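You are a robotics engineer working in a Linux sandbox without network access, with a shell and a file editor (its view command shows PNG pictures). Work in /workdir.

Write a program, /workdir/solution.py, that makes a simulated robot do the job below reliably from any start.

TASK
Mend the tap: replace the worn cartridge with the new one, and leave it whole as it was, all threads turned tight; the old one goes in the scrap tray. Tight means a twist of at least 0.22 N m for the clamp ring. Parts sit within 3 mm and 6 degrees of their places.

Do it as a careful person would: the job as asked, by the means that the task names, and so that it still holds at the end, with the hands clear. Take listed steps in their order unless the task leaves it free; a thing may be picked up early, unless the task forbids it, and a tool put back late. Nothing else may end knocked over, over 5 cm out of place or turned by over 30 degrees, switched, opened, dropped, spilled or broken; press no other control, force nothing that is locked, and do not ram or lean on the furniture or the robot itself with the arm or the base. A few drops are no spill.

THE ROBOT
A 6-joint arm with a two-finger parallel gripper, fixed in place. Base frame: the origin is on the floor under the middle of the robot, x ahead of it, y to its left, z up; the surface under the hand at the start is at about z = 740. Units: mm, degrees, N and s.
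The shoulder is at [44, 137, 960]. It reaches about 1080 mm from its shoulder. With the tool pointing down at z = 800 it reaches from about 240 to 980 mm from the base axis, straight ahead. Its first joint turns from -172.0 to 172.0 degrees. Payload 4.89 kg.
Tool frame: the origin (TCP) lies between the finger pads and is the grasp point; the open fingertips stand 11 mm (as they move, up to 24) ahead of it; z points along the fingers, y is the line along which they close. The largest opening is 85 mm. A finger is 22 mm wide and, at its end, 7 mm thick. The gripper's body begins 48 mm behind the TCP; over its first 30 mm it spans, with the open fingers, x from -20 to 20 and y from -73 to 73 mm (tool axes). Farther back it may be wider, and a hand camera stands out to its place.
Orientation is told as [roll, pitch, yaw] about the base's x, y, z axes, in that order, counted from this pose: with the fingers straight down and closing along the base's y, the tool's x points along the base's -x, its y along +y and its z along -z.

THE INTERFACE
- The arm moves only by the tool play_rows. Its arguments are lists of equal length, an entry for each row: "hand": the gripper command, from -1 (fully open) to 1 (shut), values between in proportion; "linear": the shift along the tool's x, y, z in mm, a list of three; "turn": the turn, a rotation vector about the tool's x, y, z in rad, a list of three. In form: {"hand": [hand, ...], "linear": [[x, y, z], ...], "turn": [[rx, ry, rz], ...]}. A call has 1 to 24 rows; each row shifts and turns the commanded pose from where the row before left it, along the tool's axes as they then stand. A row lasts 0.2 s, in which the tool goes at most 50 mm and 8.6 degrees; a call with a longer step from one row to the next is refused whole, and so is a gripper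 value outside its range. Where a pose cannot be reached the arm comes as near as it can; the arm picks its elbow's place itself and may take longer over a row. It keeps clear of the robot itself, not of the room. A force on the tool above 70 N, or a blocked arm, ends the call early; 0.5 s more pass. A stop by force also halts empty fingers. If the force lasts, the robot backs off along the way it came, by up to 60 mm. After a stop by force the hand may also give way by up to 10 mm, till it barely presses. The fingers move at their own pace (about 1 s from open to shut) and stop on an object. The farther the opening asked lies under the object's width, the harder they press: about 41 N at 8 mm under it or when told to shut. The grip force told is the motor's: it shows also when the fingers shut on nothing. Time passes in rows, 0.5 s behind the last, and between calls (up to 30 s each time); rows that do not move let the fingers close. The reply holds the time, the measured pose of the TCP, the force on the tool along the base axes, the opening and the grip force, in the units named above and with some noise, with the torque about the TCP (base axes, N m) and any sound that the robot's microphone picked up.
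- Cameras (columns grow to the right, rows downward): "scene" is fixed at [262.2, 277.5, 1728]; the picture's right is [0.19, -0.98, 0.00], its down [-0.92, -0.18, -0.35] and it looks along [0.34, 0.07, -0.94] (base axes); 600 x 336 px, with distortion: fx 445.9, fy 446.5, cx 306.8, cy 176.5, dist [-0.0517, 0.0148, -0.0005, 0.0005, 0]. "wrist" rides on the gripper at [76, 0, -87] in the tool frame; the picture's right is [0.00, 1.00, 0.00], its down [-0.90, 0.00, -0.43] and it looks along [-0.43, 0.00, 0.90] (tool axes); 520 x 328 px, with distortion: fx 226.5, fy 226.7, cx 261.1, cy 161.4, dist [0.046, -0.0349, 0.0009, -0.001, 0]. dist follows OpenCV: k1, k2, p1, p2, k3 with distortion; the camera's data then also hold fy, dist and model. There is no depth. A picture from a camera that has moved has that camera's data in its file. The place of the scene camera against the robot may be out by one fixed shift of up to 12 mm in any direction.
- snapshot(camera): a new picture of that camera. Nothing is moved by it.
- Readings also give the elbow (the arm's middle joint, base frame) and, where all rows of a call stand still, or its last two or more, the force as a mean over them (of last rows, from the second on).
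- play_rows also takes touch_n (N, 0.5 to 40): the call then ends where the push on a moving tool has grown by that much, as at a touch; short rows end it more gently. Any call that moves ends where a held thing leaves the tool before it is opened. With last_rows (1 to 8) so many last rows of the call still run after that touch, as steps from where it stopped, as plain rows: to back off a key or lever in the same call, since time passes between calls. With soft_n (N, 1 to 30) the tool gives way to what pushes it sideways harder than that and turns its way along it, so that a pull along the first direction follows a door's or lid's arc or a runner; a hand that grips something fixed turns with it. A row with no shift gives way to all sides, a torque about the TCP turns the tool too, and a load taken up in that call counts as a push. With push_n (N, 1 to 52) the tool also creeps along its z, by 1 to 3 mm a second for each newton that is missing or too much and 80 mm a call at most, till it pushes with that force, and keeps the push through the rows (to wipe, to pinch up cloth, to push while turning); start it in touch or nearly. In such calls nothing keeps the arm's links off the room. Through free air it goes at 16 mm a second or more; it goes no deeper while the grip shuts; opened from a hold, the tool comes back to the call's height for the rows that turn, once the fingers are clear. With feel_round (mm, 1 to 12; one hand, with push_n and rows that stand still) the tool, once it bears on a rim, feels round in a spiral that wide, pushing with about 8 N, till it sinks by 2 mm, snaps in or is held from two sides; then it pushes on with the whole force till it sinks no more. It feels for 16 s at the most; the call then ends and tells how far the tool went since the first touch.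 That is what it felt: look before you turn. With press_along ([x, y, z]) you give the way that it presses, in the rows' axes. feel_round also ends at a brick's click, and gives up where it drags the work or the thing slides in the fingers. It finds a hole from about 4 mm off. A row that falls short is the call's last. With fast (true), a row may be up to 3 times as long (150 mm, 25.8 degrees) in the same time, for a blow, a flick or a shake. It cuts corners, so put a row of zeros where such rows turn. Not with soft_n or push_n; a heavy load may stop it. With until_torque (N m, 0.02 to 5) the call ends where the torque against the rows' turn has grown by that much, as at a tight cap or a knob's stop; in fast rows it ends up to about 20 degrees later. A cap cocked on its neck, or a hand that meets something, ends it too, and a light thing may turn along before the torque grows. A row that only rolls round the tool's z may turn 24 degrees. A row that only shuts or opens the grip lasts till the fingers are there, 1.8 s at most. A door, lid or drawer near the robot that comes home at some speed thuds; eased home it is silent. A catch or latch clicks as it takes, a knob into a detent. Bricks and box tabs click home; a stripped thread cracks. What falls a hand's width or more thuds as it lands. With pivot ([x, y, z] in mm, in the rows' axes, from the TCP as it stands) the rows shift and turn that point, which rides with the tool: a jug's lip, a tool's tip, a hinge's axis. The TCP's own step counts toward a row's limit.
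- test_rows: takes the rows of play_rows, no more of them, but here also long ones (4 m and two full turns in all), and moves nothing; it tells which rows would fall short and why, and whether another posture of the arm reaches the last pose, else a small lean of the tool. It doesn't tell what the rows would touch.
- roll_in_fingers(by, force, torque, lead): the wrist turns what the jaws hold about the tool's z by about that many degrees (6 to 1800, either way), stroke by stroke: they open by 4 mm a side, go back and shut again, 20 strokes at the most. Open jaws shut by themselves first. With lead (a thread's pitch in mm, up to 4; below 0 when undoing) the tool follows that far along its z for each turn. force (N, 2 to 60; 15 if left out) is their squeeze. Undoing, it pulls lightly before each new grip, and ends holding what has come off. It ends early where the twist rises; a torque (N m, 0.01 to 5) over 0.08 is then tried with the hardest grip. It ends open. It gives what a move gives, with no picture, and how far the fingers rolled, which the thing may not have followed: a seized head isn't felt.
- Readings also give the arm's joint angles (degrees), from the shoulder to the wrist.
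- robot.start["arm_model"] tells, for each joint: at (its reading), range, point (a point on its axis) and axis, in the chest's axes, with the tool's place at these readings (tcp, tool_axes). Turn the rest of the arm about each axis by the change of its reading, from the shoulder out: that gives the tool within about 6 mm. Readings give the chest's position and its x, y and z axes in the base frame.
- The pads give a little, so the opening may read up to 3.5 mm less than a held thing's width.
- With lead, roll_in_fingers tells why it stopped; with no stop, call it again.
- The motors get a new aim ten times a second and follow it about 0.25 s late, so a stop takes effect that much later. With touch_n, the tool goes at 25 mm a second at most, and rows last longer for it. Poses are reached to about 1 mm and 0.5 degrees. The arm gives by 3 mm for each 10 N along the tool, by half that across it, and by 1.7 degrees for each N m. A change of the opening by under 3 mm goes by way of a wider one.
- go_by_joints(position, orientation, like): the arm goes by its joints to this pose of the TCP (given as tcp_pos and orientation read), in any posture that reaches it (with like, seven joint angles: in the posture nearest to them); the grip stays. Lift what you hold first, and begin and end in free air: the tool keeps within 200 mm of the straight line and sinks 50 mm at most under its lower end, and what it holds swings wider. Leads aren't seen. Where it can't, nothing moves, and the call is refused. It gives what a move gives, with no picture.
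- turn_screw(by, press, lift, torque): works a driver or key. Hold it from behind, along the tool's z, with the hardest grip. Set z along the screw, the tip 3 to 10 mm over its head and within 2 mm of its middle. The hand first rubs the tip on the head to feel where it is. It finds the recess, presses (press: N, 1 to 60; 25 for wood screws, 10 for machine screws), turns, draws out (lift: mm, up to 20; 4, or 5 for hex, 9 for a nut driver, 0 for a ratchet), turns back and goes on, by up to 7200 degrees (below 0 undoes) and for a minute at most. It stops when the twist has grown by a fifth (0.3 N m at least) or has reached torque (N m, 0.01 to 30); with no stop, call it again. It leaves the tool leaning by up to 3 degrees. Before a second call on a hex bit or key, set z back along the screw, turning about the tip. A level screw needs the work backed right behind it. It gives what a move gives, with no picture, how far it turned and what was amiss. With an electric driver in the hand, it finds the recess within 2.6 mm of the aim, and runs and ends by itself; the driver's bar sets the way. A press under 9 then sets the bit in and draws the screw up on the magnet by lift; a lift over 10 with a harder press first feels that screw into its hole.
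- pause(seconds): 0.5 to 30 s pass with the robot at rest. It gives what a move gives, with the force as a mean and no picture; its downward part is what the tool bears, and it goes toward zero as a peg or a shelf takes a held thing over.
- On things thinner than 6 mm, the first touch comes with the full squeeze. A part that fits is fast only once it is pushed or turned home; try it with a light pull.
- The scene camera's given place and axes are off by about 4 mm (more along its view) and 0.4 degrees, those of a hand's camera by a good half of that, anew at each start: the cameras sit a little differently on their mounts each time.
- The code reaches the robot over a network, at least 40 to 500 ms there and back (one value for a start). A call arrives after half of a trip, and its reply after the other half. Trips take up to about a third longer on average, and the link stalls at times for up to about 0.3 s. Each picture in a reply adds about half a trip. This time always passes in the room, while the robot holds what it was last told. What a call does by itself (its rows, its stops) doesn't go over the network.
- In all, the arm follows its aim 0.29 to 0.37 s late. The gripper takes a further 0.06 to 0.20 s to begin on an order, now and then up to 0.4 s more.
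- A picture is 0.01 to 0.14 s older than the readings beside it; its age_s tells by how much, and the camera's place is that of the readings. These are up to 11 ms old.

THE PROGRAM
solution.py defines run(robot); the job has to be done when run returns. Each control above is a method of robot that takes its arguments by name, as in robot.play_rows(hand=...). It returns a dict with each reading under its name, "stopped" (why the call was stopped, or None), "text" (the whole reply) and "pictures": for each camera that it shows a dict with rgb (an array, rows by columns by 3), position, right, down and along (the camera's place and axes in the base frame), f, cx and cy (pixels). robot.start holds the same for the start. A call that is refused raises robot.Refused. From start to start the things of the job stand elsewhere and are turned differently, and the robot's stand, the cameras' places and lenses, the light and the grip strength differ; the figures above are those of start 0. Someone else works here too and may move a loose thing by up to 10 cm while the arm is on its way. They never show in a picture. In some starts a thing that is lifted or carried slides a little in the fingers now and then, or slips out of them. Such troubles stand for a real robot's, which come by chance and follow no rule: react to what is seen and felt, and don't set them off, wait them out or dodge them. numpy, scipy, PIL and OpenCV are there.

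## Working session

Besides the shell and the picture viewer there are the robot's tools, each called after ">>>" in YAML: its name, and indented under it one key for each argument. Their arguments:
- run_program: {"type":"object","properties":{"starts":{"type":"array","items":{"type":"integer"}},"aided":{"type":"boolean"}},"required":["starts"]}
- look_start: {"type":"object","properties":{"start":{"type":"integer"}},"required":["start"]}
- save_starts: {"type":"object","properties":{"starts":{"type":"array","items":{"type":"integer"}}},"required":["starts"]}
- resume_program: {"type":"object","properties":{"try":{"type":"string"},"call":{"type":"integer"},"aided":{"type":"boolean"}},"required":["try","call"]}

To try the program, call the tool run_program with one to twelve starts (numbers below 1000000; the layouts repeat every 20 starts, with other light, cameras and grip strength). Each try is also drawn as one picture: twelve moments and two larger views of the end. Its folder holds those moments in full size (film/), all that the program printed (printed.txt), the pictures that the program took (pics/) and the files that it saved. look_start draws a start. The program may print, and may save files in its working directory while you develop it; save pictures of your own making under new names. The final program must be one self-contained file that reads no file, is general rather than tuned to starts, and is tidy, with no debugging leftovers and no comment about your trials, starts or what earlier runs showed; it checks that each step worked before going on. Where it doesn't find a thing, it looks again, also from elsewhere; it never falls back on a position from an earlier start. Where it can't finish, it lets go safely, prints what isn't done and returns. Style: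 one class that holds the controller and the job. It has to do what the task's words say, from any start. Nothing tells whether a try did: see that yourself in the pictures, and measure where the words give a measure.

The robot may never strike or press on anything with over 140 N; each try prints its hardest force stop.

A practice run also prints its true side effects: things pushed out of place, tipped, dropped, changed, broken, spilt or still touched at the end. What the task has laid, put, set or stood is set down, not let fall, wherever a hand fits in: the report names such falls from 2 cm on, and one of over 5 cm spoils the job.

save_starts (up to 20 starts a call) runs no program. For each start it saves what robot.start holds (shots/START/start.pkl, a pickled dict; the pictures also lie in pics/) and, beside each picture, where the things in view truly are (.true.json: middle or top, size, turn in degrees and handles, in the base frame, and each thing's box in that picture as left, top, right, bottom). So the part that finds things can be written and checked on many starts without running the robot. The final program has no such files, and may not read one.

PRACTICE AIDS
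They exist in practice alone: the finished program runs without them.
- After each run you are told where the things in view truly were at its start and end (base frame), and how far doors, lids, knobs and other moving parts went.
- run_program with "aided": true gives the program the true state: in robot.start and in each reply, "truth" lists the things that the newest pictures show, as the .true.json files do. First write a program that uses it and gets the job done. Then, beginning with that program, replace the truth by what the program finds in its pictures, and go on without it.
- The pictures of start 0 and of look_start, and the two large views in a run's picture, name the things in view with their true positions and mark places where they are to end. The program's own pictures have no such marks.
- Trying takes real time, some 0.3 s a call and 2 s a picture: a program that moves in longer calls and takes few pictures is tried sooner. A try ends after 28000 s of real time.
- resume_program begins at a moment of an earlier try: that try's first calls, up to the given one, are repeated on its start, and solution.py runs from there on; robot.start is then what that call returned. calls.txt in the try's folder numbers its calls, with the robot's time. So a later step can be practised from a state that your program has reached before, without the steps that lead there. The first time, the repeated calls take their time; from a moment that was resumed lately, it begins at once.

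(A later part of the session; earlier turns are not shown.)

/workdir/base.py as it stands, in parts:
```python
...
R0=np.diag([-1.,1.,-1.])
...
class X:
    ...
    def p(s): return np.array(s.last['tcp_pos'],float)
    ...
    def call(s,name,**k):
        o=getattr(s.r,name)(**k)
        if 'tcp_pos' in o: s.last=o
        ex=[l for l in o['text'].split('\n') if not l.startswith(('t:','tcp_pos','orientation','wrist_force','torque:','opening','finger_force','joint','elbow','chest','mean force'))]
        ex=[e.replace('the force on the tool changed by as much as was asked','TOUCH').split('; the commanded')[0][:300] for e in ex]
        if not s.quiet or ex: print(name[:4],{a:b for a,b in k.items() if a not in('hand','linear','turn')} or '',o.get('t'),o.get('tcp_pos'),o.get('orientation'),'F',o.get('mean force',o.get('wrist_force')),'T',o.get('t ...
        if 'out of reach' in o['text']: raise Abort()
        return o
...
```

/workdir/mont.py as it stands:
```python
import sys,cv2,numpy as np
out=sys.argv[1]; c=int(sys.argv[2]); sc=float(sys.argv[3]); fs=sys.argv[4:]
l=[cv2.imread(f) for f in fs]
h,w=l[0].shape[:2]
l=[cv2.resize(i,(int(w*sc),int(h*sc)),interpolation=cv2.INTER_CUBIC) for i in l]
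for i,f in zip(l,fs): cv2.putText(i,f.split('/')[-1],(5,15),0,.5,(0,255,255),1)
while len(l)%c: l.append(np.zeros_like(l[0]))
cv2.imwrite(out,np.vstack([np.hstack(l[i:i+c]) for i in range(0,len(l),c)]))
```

>>> run_program:
  starts: [1,2,3,4,5,6,7,8,9,10,11,12]
  aided: true

```text
start 1: the program ran to its end; ended at 76 s after 50 calls; force stops 0; side effects: none; picture: runs/010_start1/film.png
truly, at the start (base frame, mm): new cartridge middle [648.0, 248.0, 773.0], turned -122.0 degrees; dome cover middle [580.0, 350.0, 837.0], turned -90.0 degrees; tap lever middle [546.0, 350.0, 874.0], turned -90.0 degrees; mixer scrap top [645.0, 100.0, 744.0], turned -96.0 degrees
truly, at the end (base frame, mm): new cartridge middle [646.0, 247.0, 773.0], turned -123.0 degrees; clamp ring middle [580.0, 350.0, 836.0], turned -90.0 degrees; dome cover middle [581.0, 499.0, 756.0], turned -90.0 degrees; tap lever middle [446.0, 500.0, 753.0], turned -90.0 degrees; worn cartridge middle [580.0, 350.0, 841.0], turned -90.0 degrees; mixer scrap top [645.0, 100.0, 744.0], turned -96.0 degrees; scrap tray middle [645.0, 100.0, 755.0], turned -96.0 degrees; tap leaflet middle [872.0, 397.0, 873.0], turned -95.0 degrees
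play  25.9 [580.5, 349.8, 884.7] [0.1, -0.2, 0.4] F [-0.31, 2.1, 1.29] T [0.03, 0.01, 0.03] w 41.9 25.0 ['heard: pop']
play {'touch_n': 4} 33.8 [480.4, 500.3, 764.1] [-0.2, 0.0, -0.1] F [-0.6, 0.4, 0.4] T [-0.02, -0.01, 0.02] w 41.9 24.5 ['stopped in row 6: TOUCH']
ic truth [('tap le', [446.0, 500.0, 753.0], -90.0, 0)]
play  46.2 [577.2, 350.0, 917.6] [0.1, 0.1, 0.0] F [0.6, 0.0, 0.0] T [0.02, 0.0, 0.02] w 56.2 24.8 ['heard: pop']
play {'touch_n': 4} 52.1 [580.5, 499.5, 765.8] [0.1, 0.2, 0.0] F [0.9, -1.0, 1.0] T [-0.02, 0.0, 0.02] w 56.2 25.0 ['stopped in row 6: TOUCH']
jc truth [('dome c', [581.0, 499.0, 756.0], -90.0, 0)]
play {'touch_n': 4} 70.9 [648.7, 247.2, 800.9] [-0.2, 0.1, -0.3] F [0.2, -0.7, 0.8] T [-0.03, 0.01, -0.02] w 23.6 24.7 ['stopped in row 7: TOUCH']
kc truth [('new ca', [646.0, 247.0, 773.0], -123.0, 0)]

start 2: the program ran to its end; ended at 73 s after 50 calls; force stops 0; side effects: none; picture: runs/010_start2/film.png
truly, at the start (base frame, mm): new cartridge middle [562.0, 253.0, 773.0], turned 141.0 degrees; dome cover middle [580.0, 400.0, 837.0], turned -90.0 degrees; tap lever middle [546.0, 400.0, 874.0], turned -90.0 degrees; mixer scrap top [595.0, 90.0, 744.0], turned -90.0 degrees
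truly, at the end (base frame, mm): new cartridge middle [557.0, 253.0, 773.0], turned 144.0 degrees; clamp ring middle [580.0, 400.0, 836.0], turned -90.0 degrees; dome cover middle [578.0, 551.0, 756.0], turned -90.0 degrees; tap lever middle [446.0, 550.0, 753.0], turned -90.0 degrees; worn cartridge middle [580.0, 400.0, 841.0], turned -90.0 degrees; mixer scrap top [595.0, 90.0, 744.0], turned -90.0 degrees; scrap tray middle [595.0, 90.0, 755.0], turned -90.0 degrees; tap leaflet middle [816.0, 493.0, 873.0], turned -76.0 degrees
play  23.6 [580.0, 400.1, 914.0] [0.0, 0.0, -0.3] F [-0.3, 0.4, -1.1] T [0.02, -0.03, -0.02] w 41.9 24.5 ['heard: pop']
play {'touch_n': 4} 30.8 [479.5, 549.9, 764.3] [0.0, 0.0, 0.0] F [0.6, 0.5, 0.1] T [-0.01, 0.0, 0.04] w 41.9 24.5 ['stopped in row 6: TOUCH']
ic truth [('tap le', [446.0, 550.0, 753.0], -90.0, 0)]
play  43.8 [579.2, 400.8, 914.1] [-0.1, 0.0, 0.0] F [0.0, 0.2, 0.9] T [-0.01, 0.04, -0.01] w 56.1 25.0 ['heard: pop']
play {'touch_n': 4} 51.1 [579.2, 550.6, 767.3] [0.0, 0.2, 0.0] F [0.1, 0.8, 0.2] T [-0.01, -0.03, -0.01] w 56.1 24.3 ['stopped in row 7: TOUCH']
jc truth [('dome c', [578.0, 551.0, 756.0], -90.0, 0)]
play {'touch_n': 4} 68.2 [561.1, 252.8, 802.9] [-0.1, -0.2, 0.0] F [-0.2, -1.0, -0.7] T [0.0, 0.0, -0.01] w 23.6 25.3 ['stopped in row 6: TOUCH']
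kc truth [('new ca', [557.0, 253.0, 773.0], 144.0, 0)]

start 3: the program ran to its end; ended at 64 s after 50 calls; force stops 0; side effects: none; picture: runs/010_start3/film.png
truly, at the start (base frame, mm): new cartridge middle [564.0, 349.0, 773.0], turned 18.0 degrees; dome cover middle [630.0, 500.0, 837.0], turned -90.0 degrees; tap lever middle [596.0, 500.0, 874.0], turned -90.0 degrees; mixer scrap top [725.0, 261.0, 744.0], turned -16.0 degrees; scrap tray middle [725.0, 261.0, 755.0], turned -16.0 degrees
truly, at the end (base frame, mm): new cartridge middle [562.0, 349.0, 773.0], turned 15.0 degrees; clamp ring middle [630.0, 500.0, 836.0], turned -90.0 degrees; dome cover middle [631.0, 650.0, 756.0], turned -90.0 degrees; tap lever middle [495.0, 651.0, 753.0], turned -90.0 degrees; worn cartridge middle [630.0, 500.0, 841.0], turned -90.0 degrees; mixer scrap top [725.0, 261.0, 744.0], turned -16.0 degrees; scrap tray middle [725.0, 261.0, 755.0], turned -16.0 degrees; tap leaflet middle [941.0, 440.0, 873.0], turned -94.0 degrees
play  22.1 [629.5, 501.2, 915.2] [0.2, -0.1, 0.1] F [0.9, -0.9, -0.4] T [-0.04, 0.02, 0.0] w 41.9 38.7 ['heard: pop']
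play {'touch_n': 4} 28.9 [530.2, 650.7, 762.5] [0.2, 0.1, 0.1] F [-0.4, 0.2, 0.0] T [0.0, -0.02, -0.02] w 41.9 38.0 ['stopped in row 6: TOUCH']
ic truth [('tap le', [495.0, 651.0, 753.0], -90.0, 0)]
play  39.4 [631.6, 499.9, 913.8] [-0.1, 0.0, 0.2] F [0.1, -0.5, 0.2] T [0.0, 0.0, -0.03] w 56.1 39.1 ['heard: pop']
play {'touch_n': 4} 44.8 [630.8, 649.7, 768.7] [-0.1, 0.0, 0.2] F [0.8, -1.1, 0.1] T [0.0, -0.03, 0.01] w 56.1 39.1 ['stopped in row 7: TOUCH']
jc truth [('dome c', [631.0, 650.0, 756.0], -90.0, 0)]
play {'touch_n': 4} 60.3 [564.0, 349.2, 801.6] [0.0, 0.1, -0.2] F [-0.1, -0.4, 0.0] T [-0.01, 0.0, 0.02] w 23.7 39.7 ['stopped in row 6: TOUCH']
kc truth [('new ca', [562.0, 349.0, 773.0], 15.0, 0)]

start 4: the program ran to its end; ended at 83 s after 50 calls; force stops 0; side effects: none; picture: runs/010_start4/film.png
truly, at the start (base frame, mm): new cartridge middle [587.0, 329.0, 773.0], turned -85.0 degrees; dome cover middle [580.0, 500.0, 837.0], turned -90.0 degrees; tap lever middle [546.0, 500.0, 874.0], turned -90.0 degrees; mixer scrap top [595.0, 190.0, 744.0], turned -90.0 degrees
truly, at the end (base frame, mm): new cartridge middle [589.0, 329.0, 773.0], turned -84.0 degrees; clamp ring middle [580.0, 500.0, 836.0], turned -90.0 degrees; dome cover middle [582.0, 649.0, 756.0], turned -90.0 degrees; tap lever middle [446.0, 651.0, 753.0], turned -90.0 degrees; worn cartridge middle [580.0, 500.0, 841.0], turned -90.0 degrees; mixer scrap top [595.0, 190.0, 744.0], turned -90.0 degrees; scrap tray middle [595.0, 190.0, 755.0], turned -90.0 degrees; tap leaflet middle [803.0, 535.0, 873.0], turned -70.0 degrees
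play  28.5 [580.2, 500.6, 916.4] [-0.1, 0.2, 0.0] F [0.1, 0.6, 0.1] T [-0.01, -0.01, 0.01] w 41.9 43.0 ['heard: pop']
play {'touch_n': 4} 35.1 [479.2, 650.9, 763.4] [0.3, 0.0, 0.0] F [-0.3, 0.6, -0.8] T [0.02, -0.01, 0.0] w 41.9 43.2 ['stopped in row 6: TOUCH']
ic truth [('tap le', [446.0, 651.0, 753.0], -90.0, 0)]
play  49.5 [579.7, 500.0, 914.3] [0.4, 0.0, 0.0] F [-0.4, -0.1, -0.5] T [-0.01, 0.03, -0.01] w 55.7 42.3 ['heard: pop']
play {'touch_n': 4} 56.2 [581.6, 649.4, 768.4] [-0.3, -0.3, 0.0] F [0.4, 0.5, -0.3] T [-0.01, -0.02, 0.0] w 55.7 42.6 ['stopped in row 6: TOUCH']
jc truth [('dome c', [582.0, 649.0, 756.0], -90.0, 0)]
play {'touch_n': 4} 77.8 [587.0, 329.5, 803.0] [0.0, 0.1, 0.0] F [0.4, 1.0, -0.1] T [-0.05, 0.0, -0.03] w 23.6 44.3 ['stopped in row 6: TOUCH']
kc truth [('new ca', [589.0, 329.0, 773.0], -84.0, 0)]

start 5: the program ran to its end; ended at 73 s after 50 calls; force stops 0; side effects: none; picture: runs/010_start5/film.png
truly, at the start (base frame, mm): new cartridge middle [115.0, 575.0, 773.0], turned 94.0 degrees; dome cover middle [198.0, 693.0, 837.0], turned -45.0 degrees; tap lever middle [174.0, 669.0, 874.0], turned -45.0 degrees; mixer scrap top [371.0, 716.0, 744.0], turned 150.0 degrees
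truly, at the end (base frame, mm): new cartridge middle [116.0, 576.0, 773.0], turned 95.0 degrees; clamp ring middle [198.0, 693.0, 836.0], turned -45.0 degrees; dome cover middle [92.0, 799.0, 756.0], turned -45.0 degrees; tap lever middle [-2.0, 705.0, 753.0], turned -45.0 degrees; worn cartridge middle [198.0, 693.0, 841.0], turned -45.0 degrees; mixer scrap top [371.0, 716.0, 744.0], turned 150.0 degrees; scrap tray middle [371.0, 716.0, 755.0], turned 150.0 degrees
play  26.4 [199.6, 692.4, 914.5] [-0.3, 0.2, 45.3] F [-0.2, 0.0, -1.4] T [0.0, -0.03, -0.01] w 42.1 30.7 ['heard: pop']
play {'touch_n': 4} 32.2 [21.0, 728.1, 763.4] [0.1, -0.1, 45.0] F [-0.8, -0.7, 0.2] T [0.05, 0.04, -0.03] w 42.1 30.5 ['stopped in row 7: TOUCH']
ic truth [('tap le', [-2.0, 705.0, 753.0], -45.0, 0)]
play  45.5 [196.8, 694.0, 915.8] [0.4, 0.1, 44.9] F [0.1, 0.5, 0.3] T [0.0, 0.0, -0.01] w 56.1 31.1 ['heard: pop']
play {'touch_n': 4} 51.0 [92.3, 799.5, 768.0] [0.1, -0.1, 44.9] F [-0.5, 0.9, -0.2] T [0.0, 0.0, 0.01] w 56.1 30.4 ['stopped in row 6: TOUCH']
jc truth [('dome c', [92.0, 799.0, 756.0], -45.0, 0)]
play {'touch_n': 4} 68.0 [114.9, 574.5, 802.4] [0.3, -0.2, 45.0] F [0.3, -0.3, -0.2] T [-0.01, -0.01, -0.03] w 24.1 30.6 ['stopped in row 6: TOUCH']
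kc truth [('new ca', [116.0, 576.0, 773.0], 95.0, 0)]

start 6: the program ran to its end; ended at 72 s after 50 calls; force stops 0; side effects: none; picture: runs/010_start6/film.png
truly, at the start (base frame, mm): new cartridge middle [739.0, 463.0, 773.0], turned -178.0 degrees; dome cover middle [580.0, 450.0, 837.0], turned -90.0 degrees; tap lever middle [546.0, 450.0, 874.0], turned -90.0 degrees; mixer scrap top [730.0, 256.0, 744.0], turned 52.0 degrees
truly, at the end (base frame, mm): new cartridge middle [739.0, 464.0, 773.0], turned -179.0 degrees; clamp ring middle [580.0, 450.0, 836.0], turned -90.0 degrees; dome cover middle [581.0, 599.0, 756.0], turned -90.0 degrees; tap lever middle [446.0, 599.0, 753.0], turned -90.0 degrees; worn cartridge middle [580.0, 450.0, 841.0], turned -90.0 degrees; mixer scrap top [730.0, 256.0, 744.0], turned 52.0 degrees; tap leaflet middle [929.0, 450.0, 873.0], turned -90.0 degrees; scrap tray middle [730.0, 256.0, 755.0], turned 52.0 degrees
play  26.0 [579.0, 449.9, 914.5] [0.0, 0.0, -0.2] F [-0.4, 0.2, -0.6] T [-0.02, 0.0, 0.03] w 42.1 39.4 ['heard: pop']
play {'touch_n': 4} 33.1 [480.1, 600.0, 762.8] [-0.1, 0.0, 0.3] F [0.5, 0.0, -0.1] T [0.04, 0.02, 0.02] w 42.1 40.4 ['stopped in row 7: TOUCH']
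ic truth [('tap le', [446.0, 599.0, 753.0], -90.0, 0)]
play  44.4 [580.3, 449.1, 914.5] [0.3, 0.0, -0.1] F [0.6, -0.1, 0.0] T [0.03, 0.01, -0.02] w 56.0 39.6 ['heard: pop']
play {'touch_n': 4} 49.9 [580.5, 598.9, 767.9] [-0.1, 0.0, -0.2] F [-0.7, 0.0, -0.4] T [-0.03, -0.02, -0.01] w 56.0 40.1 ['stopped in row 7: TOUCH']
jc truth [('dome c', [581.0, 599.0, 756.0], -90.0, 0)]
play {'touch_n': 4} 67.8 [738.1, 463.6, 802.3] [-0.1, 0.0, -0.1] F [-0.1, -0.6, 0.1] T [0.04, -0.02, 0.02] w 24.2 41.2 ['stopped in row 7: TOUCH']
kc truth [('new ca', [739.0, 464.0, 773.0], -179.0, 0)]

start 7: the program ran to its end; ended at 73 s after 50 calls; force stops 0; side effects: none; picture: runs/010_start7/film.png
truly, at the start (base frame, mm): new cartridge middle [745.0, 253.0, 773.0], turned -177.0 degrees; dome cover middle [680.0, 400.0, 837.0], turned -90.0 degrees; tap lever middle [646.0, 400.0, 874.0], turned -90.0 degrees; mixer scrap top [695.0, 90.0, 744.0], turned -90.0 degrees
truly, at the end (base frame, mm): new cartridge middle [743.0, 253.0, 773.0], turned -177.0 degrees; clamp ring middle [680.0, 400.0, 836.0], turned -90.0 degrees; dome cover middle [675.0, 547.0, 756.0], turned -90.0 degrees; tap lever middle [549.0, 550.0, 753.0], turned -90.0 degrees; worn cartridge middle [680.0, 400.0, 841.0], turned -90.0 degrees; mixer scrap top [695.0, 90.0, 744.0], turned -90.0 degrees; scrap tray middle [695.0, 90.0, 755.0], turned -90.0 degrees; tap leaflet middle [952.0, 429.0, 873.0], turned -85.0 degrees
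play  25.0 [683.7, 400.3, 913.0] [0.1, 0.1, 0.2] F [0.3, 1.0, -0.5] T [-0.01, -0.04, 0.03] w 41.8 41.9 ['heard: pop']
play {'touch_n': 4} 30.7 [581.3, 549.4, 764.0] [-0.3, -0.2, -0.3] F [-0.1, 0.2, 0.7] T [0.06, -0.02, -0.01] w 41.8 41.8 ['stopped in row 5: TOUCH']
ic truth [('tap le', [549.0, 550.0, 753.0], -90.0, 0)]
play  43.6 [679.7, 402.6, 913.6] [0.1, 0.0, 0.0] F [0.3, -0.4, -0.4] T [0.0, -0.03, 0.03] w 55.8 41.7 ['heard: pop']
play {'touch_n': 4} 50.1 [677.5, 547.0, 765.9] [0.1, 0.0, 0.0] F [0.1, -0.3, 0.4] T [0.0, -0.01, 0.01] w 55.8 42.1 ['stopped in row 6: TOUCH']
jc truth [('dome c', [675.0, 547.0, 756.0], -90.0, 0)]
play {'touch_n': 4} 67.9 [745.6, 253.1, 808.0] [0.2, 0.2, 0.0] F [0.7, 0.8, 0.5] T [0.02, 0.03, -0.01] w 24.2 42.7 ['stopped in row 5: TOUCH']
kc truth [('new ca', [743.0, 253.0, 773.0], -177.0, 0)]

start 8: the program ran to its end; ended at 65 s after 50 calls; force stops 0; side effects: none; picture: runs/010_start8/film.png
truly, at the start (base frame, mm): new cartridge middle [556.0, 270.0, 773.0], turned -38.0 degrees; dome cover middle [580.0, 450.0, 837.0], turned -90.0 degrees; tap lever middle [546.0, 450.0, 874.0], turned -90.0 degrees; mixer scrap top [706.0, 312.0, 744.0], turned 177.0 degrees
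truly, at the end (base frame, mm): new cartridge middle [559.0, 272.0, 773.0], turned -37.0 degrees; clamp ring middle [580.0, 450.0, 836.0], turned -90.0 degrees; dome cover middle [580.0, 601.0, 756.0], turned -90.0 degrees; tap lever middle [447.0, 601.0, 753.0], turned -90.0 degrees; worn cartridge middle [580.0, 450.0, 841.0], turned -90.0 degrees; mixer scrap top [706.0, 312.0, 744.0], turned 177.0 degrees; scrap tray middle [706.0, 312.0, 755.0], turned 177.0 degrees; tap leaflet middle [914.0, 440.0, 873.0], turned -86.0 degrees
play  22.7 [581.5, 450.0, 914.4] [0.2, 0.1, 0.2] F [0.8, -0.4, -1.8] T [-0.01, 0.0, 0.01] w 41.9 24.7 ['heard: pop']
play {'touch_n': 4} 28.2 [479.7, 600.5, 762.5] [-0.1, 0.0, -0.3] F [0.4, 0.1, 0.2] T [-0.05, 0.01, 0.02] w 41.9 24.4 ['stopped in row 6: TOUCH']
ic truth [('tap le', [447.0, 601.0, 753.0], -90.0, 0)]
play  38.7 [581.0, 452.5, 915.6] [0.1, 0.0, 0.0] F [-0.5, -0.2, 0.2] T [0.02, -0.02, -0.02] w 56.2 24.7 ['heard: pop']
play {'touch_n': 4} 44.7 [580.0, 601.2, 767.4] [0.0, 0.0, 0.0] F [0.5, 0.4, 0.3] T [-0.03, -0.03, 0.02] w 56.2 24.4 ['stopped in row 7: TOUCH']
jc truth [('dome c', [580.0, 601.0, 756.0], -90.0, 0)]
play {'touch_n': 4} 61.3 [556.8, 271.4, 801.7] [0.1, 0.0, 0.0] F [1.0, -1.0, 0.3] T [-0.02, 0.0, -0.02] w 23.5 24.7 ['stopped in row 7: TOUCH']
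kc truth [('new ca', [559.0, 272.0, 773.0], -37.0, 0)]

start 9: the program ran to its end; ended at 67 s after 50 calls; force stops 0; side effects: none; picture: runs/010_start9/film.png
truly, at the start (base frame, mm): new cartridge middle [541.0, 387.0, 773.0], turned 81.0 degrees; dome cover middle [630.0, 450.0, 837.0], turned -90.0 degrees; tap lever middle [596.0, 450.0, 874.0], turned -90.0 degrees; mixer scrap top [645.0, 140.0, 744.0], turned -90.0 degrees
truly, at the end (base frame, mm): new cartridge middle [541.0, 386.0, 773.0], turned 81.0 degrees; clamp ring middle [630.0, 450.0, 836.0], turned -90.0 degrees; dome cover middle [629.0, 603.0, 756.0], turned -90.0 degrees; tap lever middle [498.0, 600.0, 753.0], turned -90.0 degrees; mixer scrap top [645.0, 140.0, 744.0], turned -90.0 degrees; scrap tray middle [645.0, 140.0, 755.0], turned -90.0 degrees; tap leaflet middle [873.0, 525.0, 873.0], turned -78.0 degrees
play  24.0 [630.7, 450.0, 914.5] [0.4, 0.0, -0.1] F [0.6, 0.2, -0.7] T [0.02, -0.02, -0.01] w 42.1 21.8 ['heard: pop']
play {'touch_n': 4} 29.6 [530.5, 599.9, 762.7] [0.0, 0.1, -0.2] F [0.4, -0.2, 0.3] T [0.04, -0.03, 0.03] w 42.1 21.6 ['stopped in row 6: TOUCH']
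ic truth [('tap le', [498.0, 600.0, 753.0], -90.0, 0)]
play  41.1 [629.5, 449.6, 914.7] [0.0, 0.2, 0.2] F [0.1, -0.5, -0.5] T [-0.01, -0.03, 0.01] w 56.2 21.5 ['heard: pop']
play {'touch_n': 4} 46.4 [629.9, 603.4, 767.9] [0.0, -0.1, 0.2] F [1.3, 0.5, 1.0] T [-0.02, 0.03, -0.01] w 56.2 21.5 ['stopped in row 7: TOUCH']
jc truth [('dome c', [629.0, 603.0, 756.0], -90.0, 0)]
play {'touch_n': 4} 63.0 [541.1, 386.1, 801.9] [-0.3, -0.1, 0.2] F [-0.1, 0.3, -0.3] T [0.01, -0.04, -0.02] w 23.6 21.9 ['stopped in row 6: TOUCH']
kc truth [('new ca', [541.0, 386.0, 773.0], 81.0, 0)]

start 10: the program ran to its end; ended at 48 s after 29 calls; force stops 0; side effects: mixer cover is still touched; picture: runs/010_start10/film.png
truly, at the start (base frame, mm): new cartridge middle [474.0, 513.0, 773.0], turned 63.0 degrees; dome cover middle [680.0, 550.0, 837.0], turned -90.0 degrees; tap lever middle [646.0, 550.0, 874.0], turned -90.0 degrees; mixer scrap top [748.0, 387.0, 744.0], turned 7.0 degrees
truly, at the end (base frame, mm): new cartridge middle [474.0, 513.0, 773.0], turned 63.0 degrees; clamp ring middle [680.0, 550.0, 836.0], turned -90.0 degrees; dome cover middle [679.0, 657.0, 904.0], turned -90.0 degrees; tap lever middle [545.0, 700.0, 753.0], turned -90.0 degrees; worn cartridge middle [680.0, 550.0, 841.0], turned -90.0 degrees; mixer scrap top [748.0, 387.0, 744.0], turned 7.0 degrees; scrap tray middle [748.0, 387.0, 755.0], turned 7.0 degrees; tap leaflet middle [1003.0, 492.0, 873.0], turned -95.0 degrees
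play  26.7 [679.3, 550.7, 915.4] [0.0, 0.2, 0.4] F [0.1, -0.8, 0.0] T [0.01, -0.01, 0.0] w 42.0 26.2 ['heard: pop']
play {'touch_n': 4} 33.1 [579.6, 699.9, 762.8] [0.1, 0.0, -0.2] F [0.7, 0.7, 1.3] T [-0.03, 0.0, -0.04] w 42.0 27.2 ['stopped in row 8: TOUCH']
ic truth [('tap le', [545.0, 700.0, 753.0], -90.0, 0)]
play  46.2 [681.7, 550.7, 914.2] [-0.3, 0.0, -0.2] F [1.1, -0.5, -1.6] T [-0.01, 0.01, 0.02] w 55.9 26.9 ['heard: pop']
play  48.2 [679.5, 656.6, 915.3] [-0.1, -0.1, 0.3] F [-0.7, 0.1, -0.4] T [-0.01, 0.03, 0.0] w 55.9 26.6 ['out of reach, approached as far as the arm can: row 3 (row 3: joint 3 at its end (1 is at the shoulder); short by 7.0 mm and 0.0 degrees)']
ABORT

start 11: the program ran to its end; ended at 63 s after 50 calls; force stops 0; side effects: none; picture: runs/010_start11/film.png
truly, at the start (base frame, mm): new cartridge middle [653.0, 264.0, 773.0], turned 110.0 degrees; dome cover middle [580.0, 350.0, 837.0], turned -90.0 degrees; tap lever middle [546.0, 350.0, 874.0], turned -90.0 degrees; mixer scrap top [595.0, 40.0, 744.0], turned -90.0 degrees
truly, at the end (base frame, mm): new cartridge middle [652.0, 265.0, 773.0], turned 110.0 degrees; clamp ring middle [580.0, 350.0, 836.0], turned -90.0 degrees; dome cover middle [579.0, 499.0, 756.0], turned -90.0 degrees; tap lever middle [446.0, 501.0, 753.0], turned -90.0 degrees; worn cartridge middle [580.0, 350.0, 841.0], turned -90.0 degrees; mixer scrap top [595.0, 40.0, 744.0], turned -90.0 degrees; tap leaflet middle [855.0, 291.0, 873.0], turned -101.0 degrees; scrap tray middle [595.0, 40.0, 755.0], turned -90.0 degrees
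play  20.8 [580.9, 349.6, 884.1] [0.2, -0.2, 0.1] F [0.78, 2.56, 1.31] T [0.03, -0.02, 0.0] w 42.0 27.3 ['heard: pop']
play {'touch_n': 4} 27.5 [481.2, 501.3, 763.1] [0.0, 0.0, -0.3] F [0.6, -1.2, 0.0] T [0.0, 0.02, 0.0] w 42.0 27.5 ['stopped in row 6: TOUCH']
ic truth [('tap le', [446.0, 501.0, 753.0], -90.0, 0)]
play  38.1 [580.3, 352.4, 916.6] [-0.1, 0.0, 0.2] F [-0.9, 0.1, 0.5] T [0.02, 0.02, 0.01] w 56.2 27.3 ['heard: pop']
play {'touch_n': 4} 43.4 [579.9, 499.2, 765.4] [-0.1, 0.0, -0.3] F [-0.8, 0.1, -1.4] T [-0.02, -0.02, -0.01] w 56.2 27.2 ['stopped in row 7: TOUCH']
jc truth [('dome c', [579.0, 499.0, 756.0], -90.0, 0)]
play {'touch_n': 4} 59.4 [653.9, 264.8, 800.8] [0.1, 0.1, 0.2] F [0.2, -0.3, 0.1] T [-0.01, -0.02, 0.01] w 24.0 27.4 ['stopped in row 6: TOUCH']
kc truth [('new ca', [652.0, 265.0, 773.0], 110.0, 0)]

start 12: the program ran to its end; ended at 14 s after 9 calls; force stops 0; side effects: none; picture: runs/010_start12/film.png
truly, at the start (base frame, mm): new cartridge middle [525.0, -362.0, 773.0], turned 27.0 degrees; dome cover middle [580.0, -150.0, 837.0], turned -90.0 degrees; tap lever middle [547.0, -150.0, 874.0], turned -90.0 degrees; mixer scrap top [677.0, -405.0, 744.0], turned -179.0 degrees
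truly, at the end (base frame, mm): new cartridge middle [525.0, -362.0, 773.0], turned 27.0 degrees; dome cover middle [580.0, -150.0, 837.0], turned -90.0 degrees; tap lever middle [547.0, -150.0, 874.0], turned -90.0 degrees; mixer scrap top [677.0, -405.0, 744.0], turned -179.0 degrees; tap leaflet middle [823.0, -92.0, 873.0], turned -86.0 degrees; scrap tray middle [677.0, -405.0, 755.0], turned -179.0 degrees
play  14.1 [581.7, -149.7, 928.8] [-0.3, 0.0, 144.8] F [0.2, -0.4, 0.1] T [0.0, 0.01, 0.01] w 85.2 0.0 ['out of reach, approached as far as the arm can: row 8 (row 8: joint 6 at its end (1 is at the shoulder); short by 1.0 mm and 5.0 degrees)']
ABORT
```

```bash
cd /workdir; ls runs
```

```text
002_start0
003_start0
004_start0
005_start0
006_start0
007_start0
008_start0
009_start0
010_start1
010_start10
010_start11
010_start12
010_start2
010_start3
010_start4
010_start5
010_start6
010_start7
010_start8
010_start9
```

```bash
cd /workdir; python3 mont.py v/m.png 4 .9 runs/010_start{2,4,5,7,9}/x_{h0,h1,ic,jc}.png
```

```text
(no output)
```

View /workdir/v/m.png

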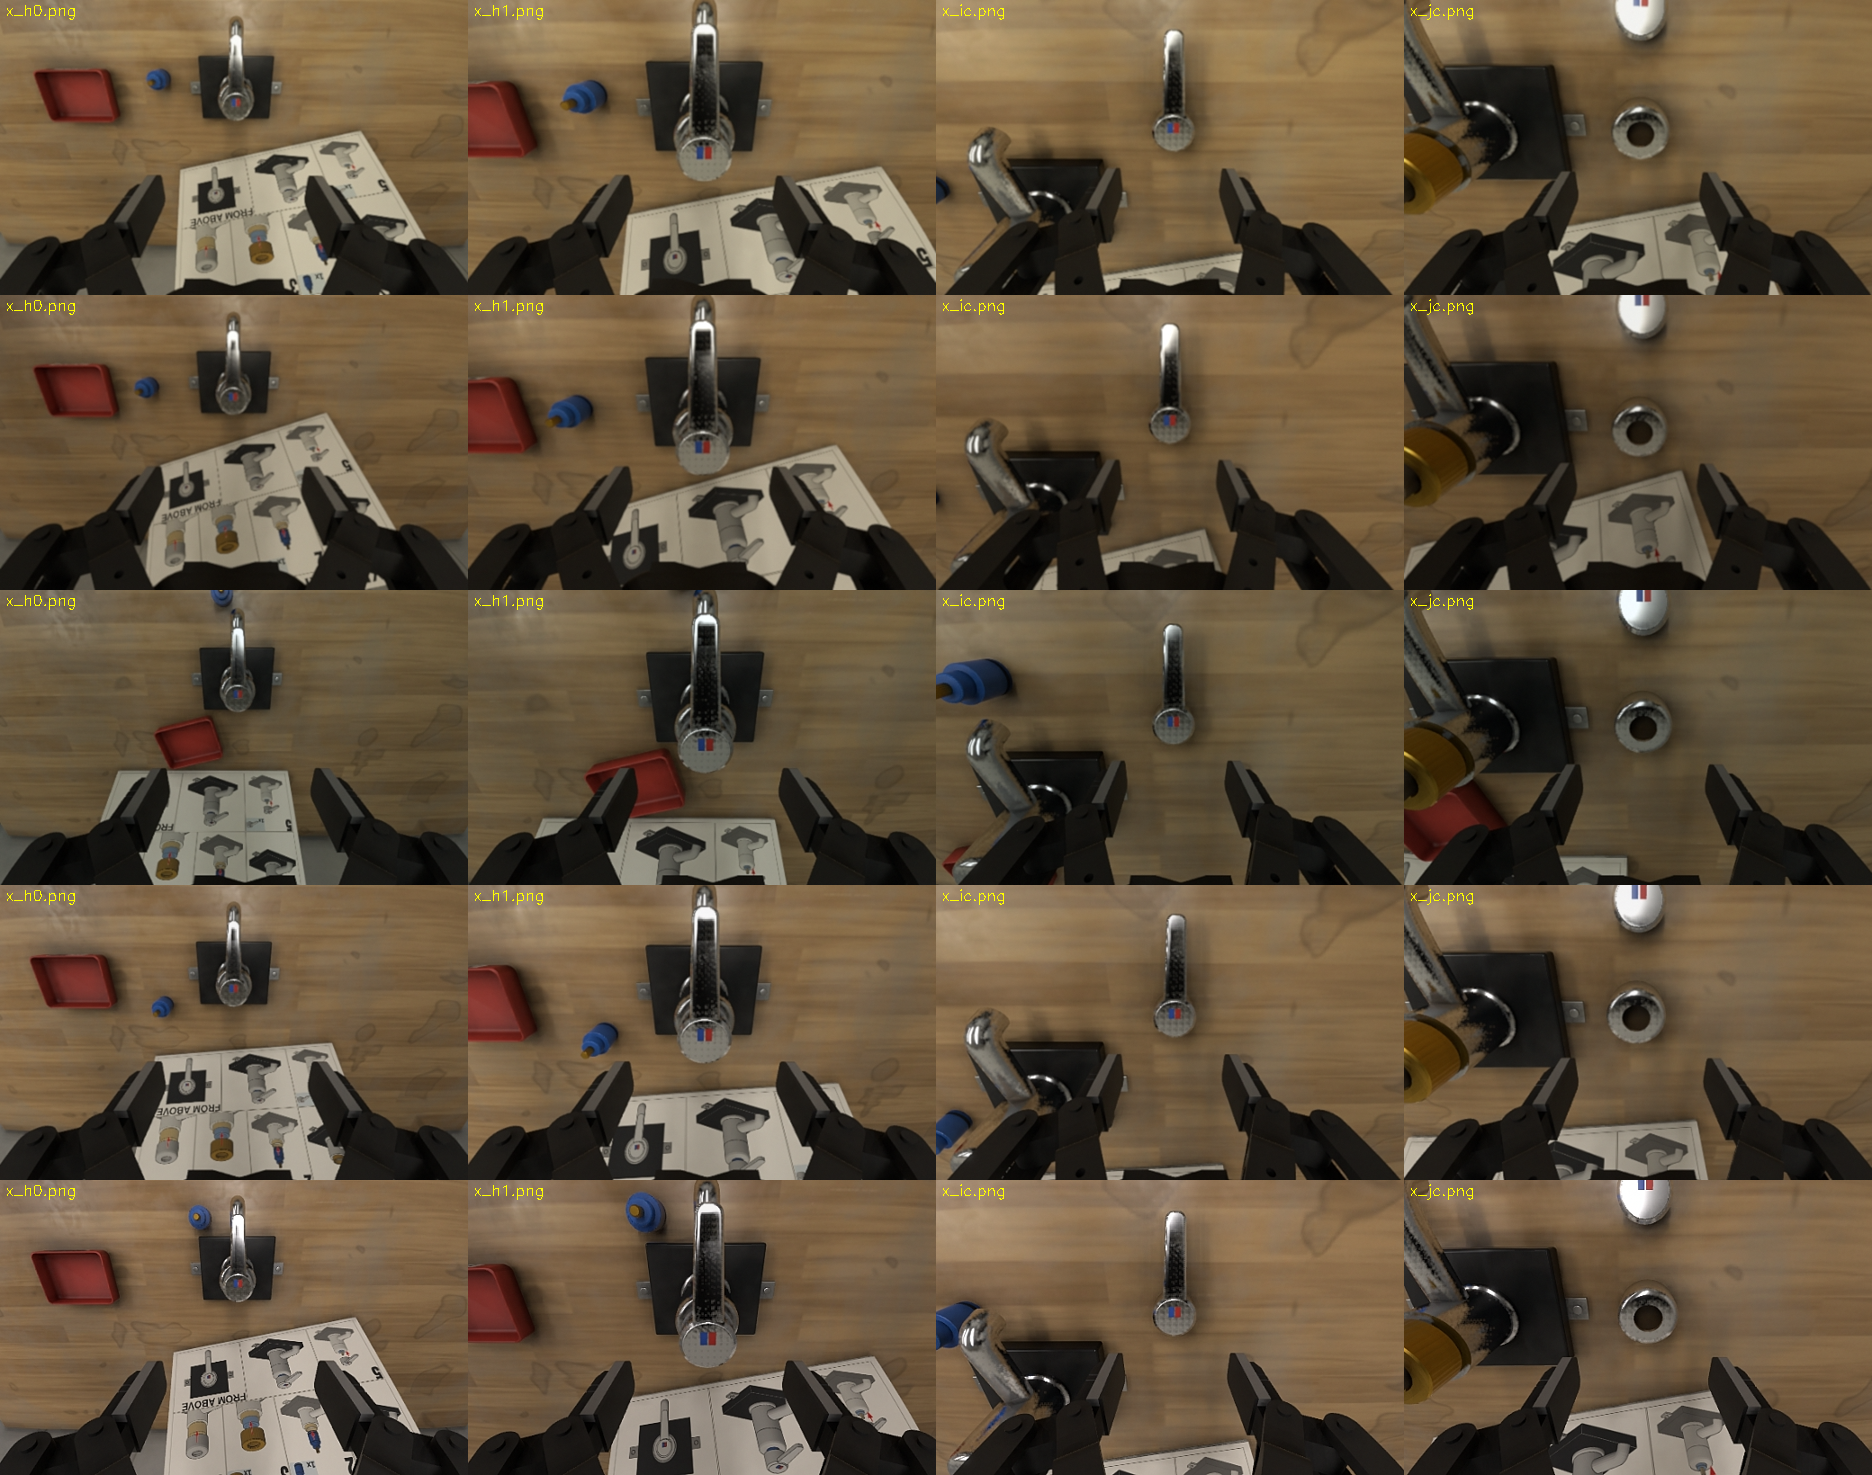

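```bash
cd /workdir; cat > e9.py <<'E'
def main(x):
    x.quiet=True
    cmd=x.p.copy(); 
    def mv(d,n=1,hold=0,**k):
        nonlocal cmd
        cmd=cmd+np.array(d,float)
        l=(R0.T@np.array(d,float)/n).tolist()
        o=x.call('play_rows',hand=[-1]*(n+hold),linear=[l]*n+[[0,0,0]]*hold,turn=[[0,0,0]]*(n+hold),**k)
        print(np.round(d,1),n,hold,k,'err',np.round(x.p-cmd,1),o['orientation'],o['t'])
    mv(np.array([500,300,950])-cmd,12); mv([0,0,0]); mv([0,0,0],hold=3)
    for d in ([.3,0,0],[.3,0,0],[.3,0,0],[.6,0,0],[-.6,0,0],[-.6,0,0],[0,1,0],[0,1,0],[0,-1,0],[0,0,1],[0,0,-1],[0,0,-1],[2,0,0],[-2,0,0],[0,0,5],[0,0,-5]): mv(d)
    for d in ([0,100,0],[0,-100,0],[0,0,-60],[0,0,60]):
        mv(d,2); mv([0,0,0])
    for d in ([0,100,0],[0,-100,0],[0,0,-60],[0,0,60]):
        mv(d,5,2); mv([0,0,0])
    for i in range(4): mv([0,0,-10],4,touch_n=5)
    for i in range(4): mv([0,0,3],3)
E
cat base.py e9.py > solution.py
```

```text
(no output)
```

>>> run_program:
  starts: [7]
  aided: true

```text
start 7: the program ran to its end; ended at 57 s after 43 calls; force stops 0; side effects: none; picture: runs/011_start7/film.png
truly, at the start (base frame, mm): new cartridge middle [745.0, 253.0, 773.0], turned -177.0 degrees; dome cover middle [680.0, 400.0, 837.0], turned -90.0 degrees; tap lever middle [646.0, 400.0, 874.0], turned -90.0 degrees; mixer scrap top [695.0, 90.0, 744.0], turned -90.0 degrees
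truly, at the end (base frame, mm): new cartridge middle [745.0, 253.0, 773.0], turned -177.0 degrees; dome cover middle [680.0, 400.0, 837.0], turned -90.0 degrees; tap lever middle [646.0, 400.0, 874.0], turned -90.0 degrees; worn cartridge middle [680.0, 400.0, 841.0], turned -90.0 degrees; mixer scrap top [695.0, 90.0, 744.0], turned -90.0 degrees; scrap tray middle [695.0, 90.0, 755.0], turned -90.0 degrees
0] 1 3 {} err [-0.7  0.8  0.1] [0.0, 0.0, 0.0] 5.8
[0.3 0.  0. ] 1 0 {} err [-1.   0.8  0.1] [0.0, 0.0, 0.0] 6.9
[0.3 0.  0. ] 1 0 {} err [0.1 0.4 0.4] [0.0, 0.0, 0.0] 7.9
[0.3 0.  0. ] 1 0 {} err [-0.2  0.5  0.4] [0.0, 0.0, 0.0] 9.0
[0.6 0.  0. ] 1 0 {} err [-0.8  0.5  0.3] [0.0, 0.0, 0.0] 10.0
[-0.6  0.   0. ] 1 0 {} err [-0.2  0.5  0.3] [0.0, 0.0, 0.0] 11.1
[-0.6  0.   0. ] 1 0 {} err [ 0.7 -0.4 -0.8] [0.0, 0.0, 0.0] 12.1
[0 1 0] 1 0 {} err [ 0.3 -0.4 -0.7] [0.0, 0.0, 0.0] 13.2
[0 1 0] 1 0 {} err [ 0.5  0.1 -0.6] [0.0, 0.0, 0.0] 14.2
[ 0 -1  0] 1 0 {} err [ 1.2  0.1 -0.6] [0.0, 0.0, 0.0] 15.2
[0 0 1] 1 0 {} err [ 0.3 -0.6 -0.5] [0.0, 0.0, 0.0] 16.3
[ 0  0 -1] 1 0 {} err [ 0.4 -0.5 -0.8] [0.0, 0.0, 0.0] 17.3
[ 0  0 -1] 1 0 {} err [ 0.2 -0.5 -0.7] [0.0, 0.0, 0.0] 18.4
[2 0 0] 1 0 {} err [ 0.  -0.7 -0.5] [0.0, 0.0, 0.0] 19.4
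[-2  0  0] 1 0 {} err [-0.9 -1.1  0.3] [0.0, 0.0, 0.0] 20.4
[0 0 5] 1 0 {} err [ 0.3 -0.4  0.8] [0.0, 0.0, 0.0] 21.5
[ 0  0 -5] 1 0 {} err [1.  0.2 0.4] [0.0, 0.0, 0.0] 22.6
[  0 100   0] 2 0 {} err [-0.7  2.2 -1.2] [-0.1, 0.0, 0.0] 24.0
[0 0 0] 1 0 {} err [-0.7  2.1 -1.3] [0.0, 0.0, 0.0] 25.1
[   0 -100    0] 2 0 {} err [-2.9 -0.1 -1.5] [0.3, 0.0, 0.0] 26.3
[0 0 0] 1 0 {} err [-3.   0.2 -1.6] [0.0, 0.0, 0.0] 27.3
[  0   0 -60] 2 0 {} err [-3.8  0.8 -1.5] [0.0, 0.1, 0.0] 28.6
[0 0 0] 1 0 {} err [-3.9  0.7 -1.3] [0.0, 0.0, 0.0] 29.6
[ 0  0 60] 2 0 {} err [-0.7  1.3 -0.5] [0.0, 0.0, 0.0] 30.8
[0 0 0] 1 0 {} err [-0.7  1.4 -0.2] [0.0, 0.0, 0.0] 31.9
[  0 100   0] 5 2 {} err [-2.1 -2.  -0.9] [0.0, 0.0, 0.0] 34.1
[0 0 0] 1 0 {} err [-2.1 -2.1 -0.9] [0.0, 0.0, 0.0] 35.1
[   0 -100    0] 5 2 {} err [-1.1  0.5 -0.2] [0.0, 0.0, 0.0] 37.4
[0 0 0] 1 0 {} err [-1.1  0.6 -0.3] [0.0, 0.0, 0.0] 38.4
[  0   0 -60] 5 2 {} err [ 0.8  0.8 -0.2] [0.0, 0.0, 0.0] 40.7
[0 0 0] 1 0 {} err [ 0.8  0.8 -0.2] [0.0, 0.0, 0.0] 41.7
[ 0  0 60] 5 2 {} err [-1.2 -0.5 -0.4] [0.0, 0.0, 0.0] 43.9
[0 0 0] 1 0 {} err [-1.2 -0.5 -0.4] [0.0, 0.0, 0.0] 45.0
[  0   0 -10] 4 0 {'touch_n': 5} err [-0.8  1.  -0.2] [0.0, 0.0, 0.0] 46.6
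[  0   0 -10] 4 0 {'touch_n': 5} err [-1.1 -0.7 -1.7] [0.0, 0.0, 0.0] 48.2
[  0   0 -10] 4 0 {'touch_n': 5} err [ 0.   0.1 -1.4] [0.0, 0.0, 0.0] 49.9
[  0   0 -10] 4 0 {'touch_n': 5} err [ 0.7 -0.8  0. ] [0.0, 0.0, 0.0] 51.5
[0 0 3] 3 0 {} err [ 0.4 -0.8 -0.8] [0.0, 0.0, 0.0] 53.0
[0 0 3] 3 0 {} err [ 1.2 -0.4 -0.8] [0.0, 0.0, 0.0] 54.4
[0 0 3] 3 0 {} err [-0.5 -1.  -0.4] [0.0, 0.0, 0.0] 55.9
[0 0 3] 3 0 {} err [ 0.1 -0.5 -1.6] [0.0, 0.0, 0.0] 57.3
```

```bash
cd /workdir; head -22 runs/011_start7/printed.txt
```

```text
[ 241.5 -137.7 -166.3] 12 0 {} err [-0.4  0.6 -0.1] [0.1, 0.1, 0.0] 3.2
[0 0 0] 1 0 {} err [-0.7  0.8  0.1] [0.0, 0.0, 0.0] 4.2
[0 0 0] 1 3 {} err [-0.7  0.8  0.1] [0.0, 0.0, 0.0] 5.8
[0.3 0.  0. ] 1 0 {} err [-1.   0.8  0.1] [0.0, 0.0, 0.0] 6.9
[0.3 0.  0. ] 1 0 {} err [0.1 0.4 0.4] [0.0, 0.0, 0.0] 7.9
[0.3 0.  0. ] 1 0 {} err [-0.2  0.5  0.4] [0.0, 0.0, 0.0] 9.0
[0.6 0.  0. ] 1 0 {} err [-0.8  0.5  0.3] [0.0, 0.0, 0.0] 10.0
[-0.6  0.   0. ] 1 0 {} err [-0.2  0.5  0.3] [0.0, 0.0, 0.0] 11.1
[-0.6  0.   0. ] 1 0 {} err [ 0.7 -0.4 -0.8] [0.0, 0.0, 0.0] 12.1
[0 1 0] 1 0 {} err [ 0.3 -0.4 -0.7] [0.0, 0.0, 0.0] 13.2
[0 1 0] 1 0 {} err [ 0.5  0.1 -0.6] [0.0, 0.0, 0.0] 14.2
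[ 0 -1  0] 1 0 {} err [ 1.2  0.1 -0.6] [0.0, 0.0, 0.0] 15.2
[0 0 1] 1 0 {} err [ 0.3 -0.6 -0.5] [0.0, 0.0, 0.0] 16.3
[ 0  0 -1] 1 0 {} err [ 0.4 -0.5 -0.8] [0.0, 0.0, 0.0] 17.3
[ 0  0 -1] 1 0 {} err [ 0.2 -0.5 -0.7] [0.0, 0.0, 0.0] 18.4
[2 0 0] 1 0 {} err [ 0.  -0.7 -0.5] [0.0, 0.0, 0.0] 19.4
[-2  0  0] 1 0 {} err [-0.9 -1.1  0.3] [0.0, 0.0, 0.0] 20.4
[0 0 5] 1 0 {} err [ 0.3 -0.4  0.8] [0.0, 0.0, 0.0] 21.5
[ 0  0 -5] 1 0 {} err [1.  0.2 0.4] [0.0, 0.0, 0.0] 22.6
[  0 100   0] 2 0 {} err [-0.7  2.2 -1.2] [-0.1, 0.0, 0.0] 24.0
[0 0 0] 1 0 {} err [-0.7  2.1 -1.3] [0.0, 0.0, 0.0] 25.1
[   0 -100    0] 2 0 {} err [-2.9 -0.1 -1.5] [0.3, 0.0, 0.0] 26.3
```

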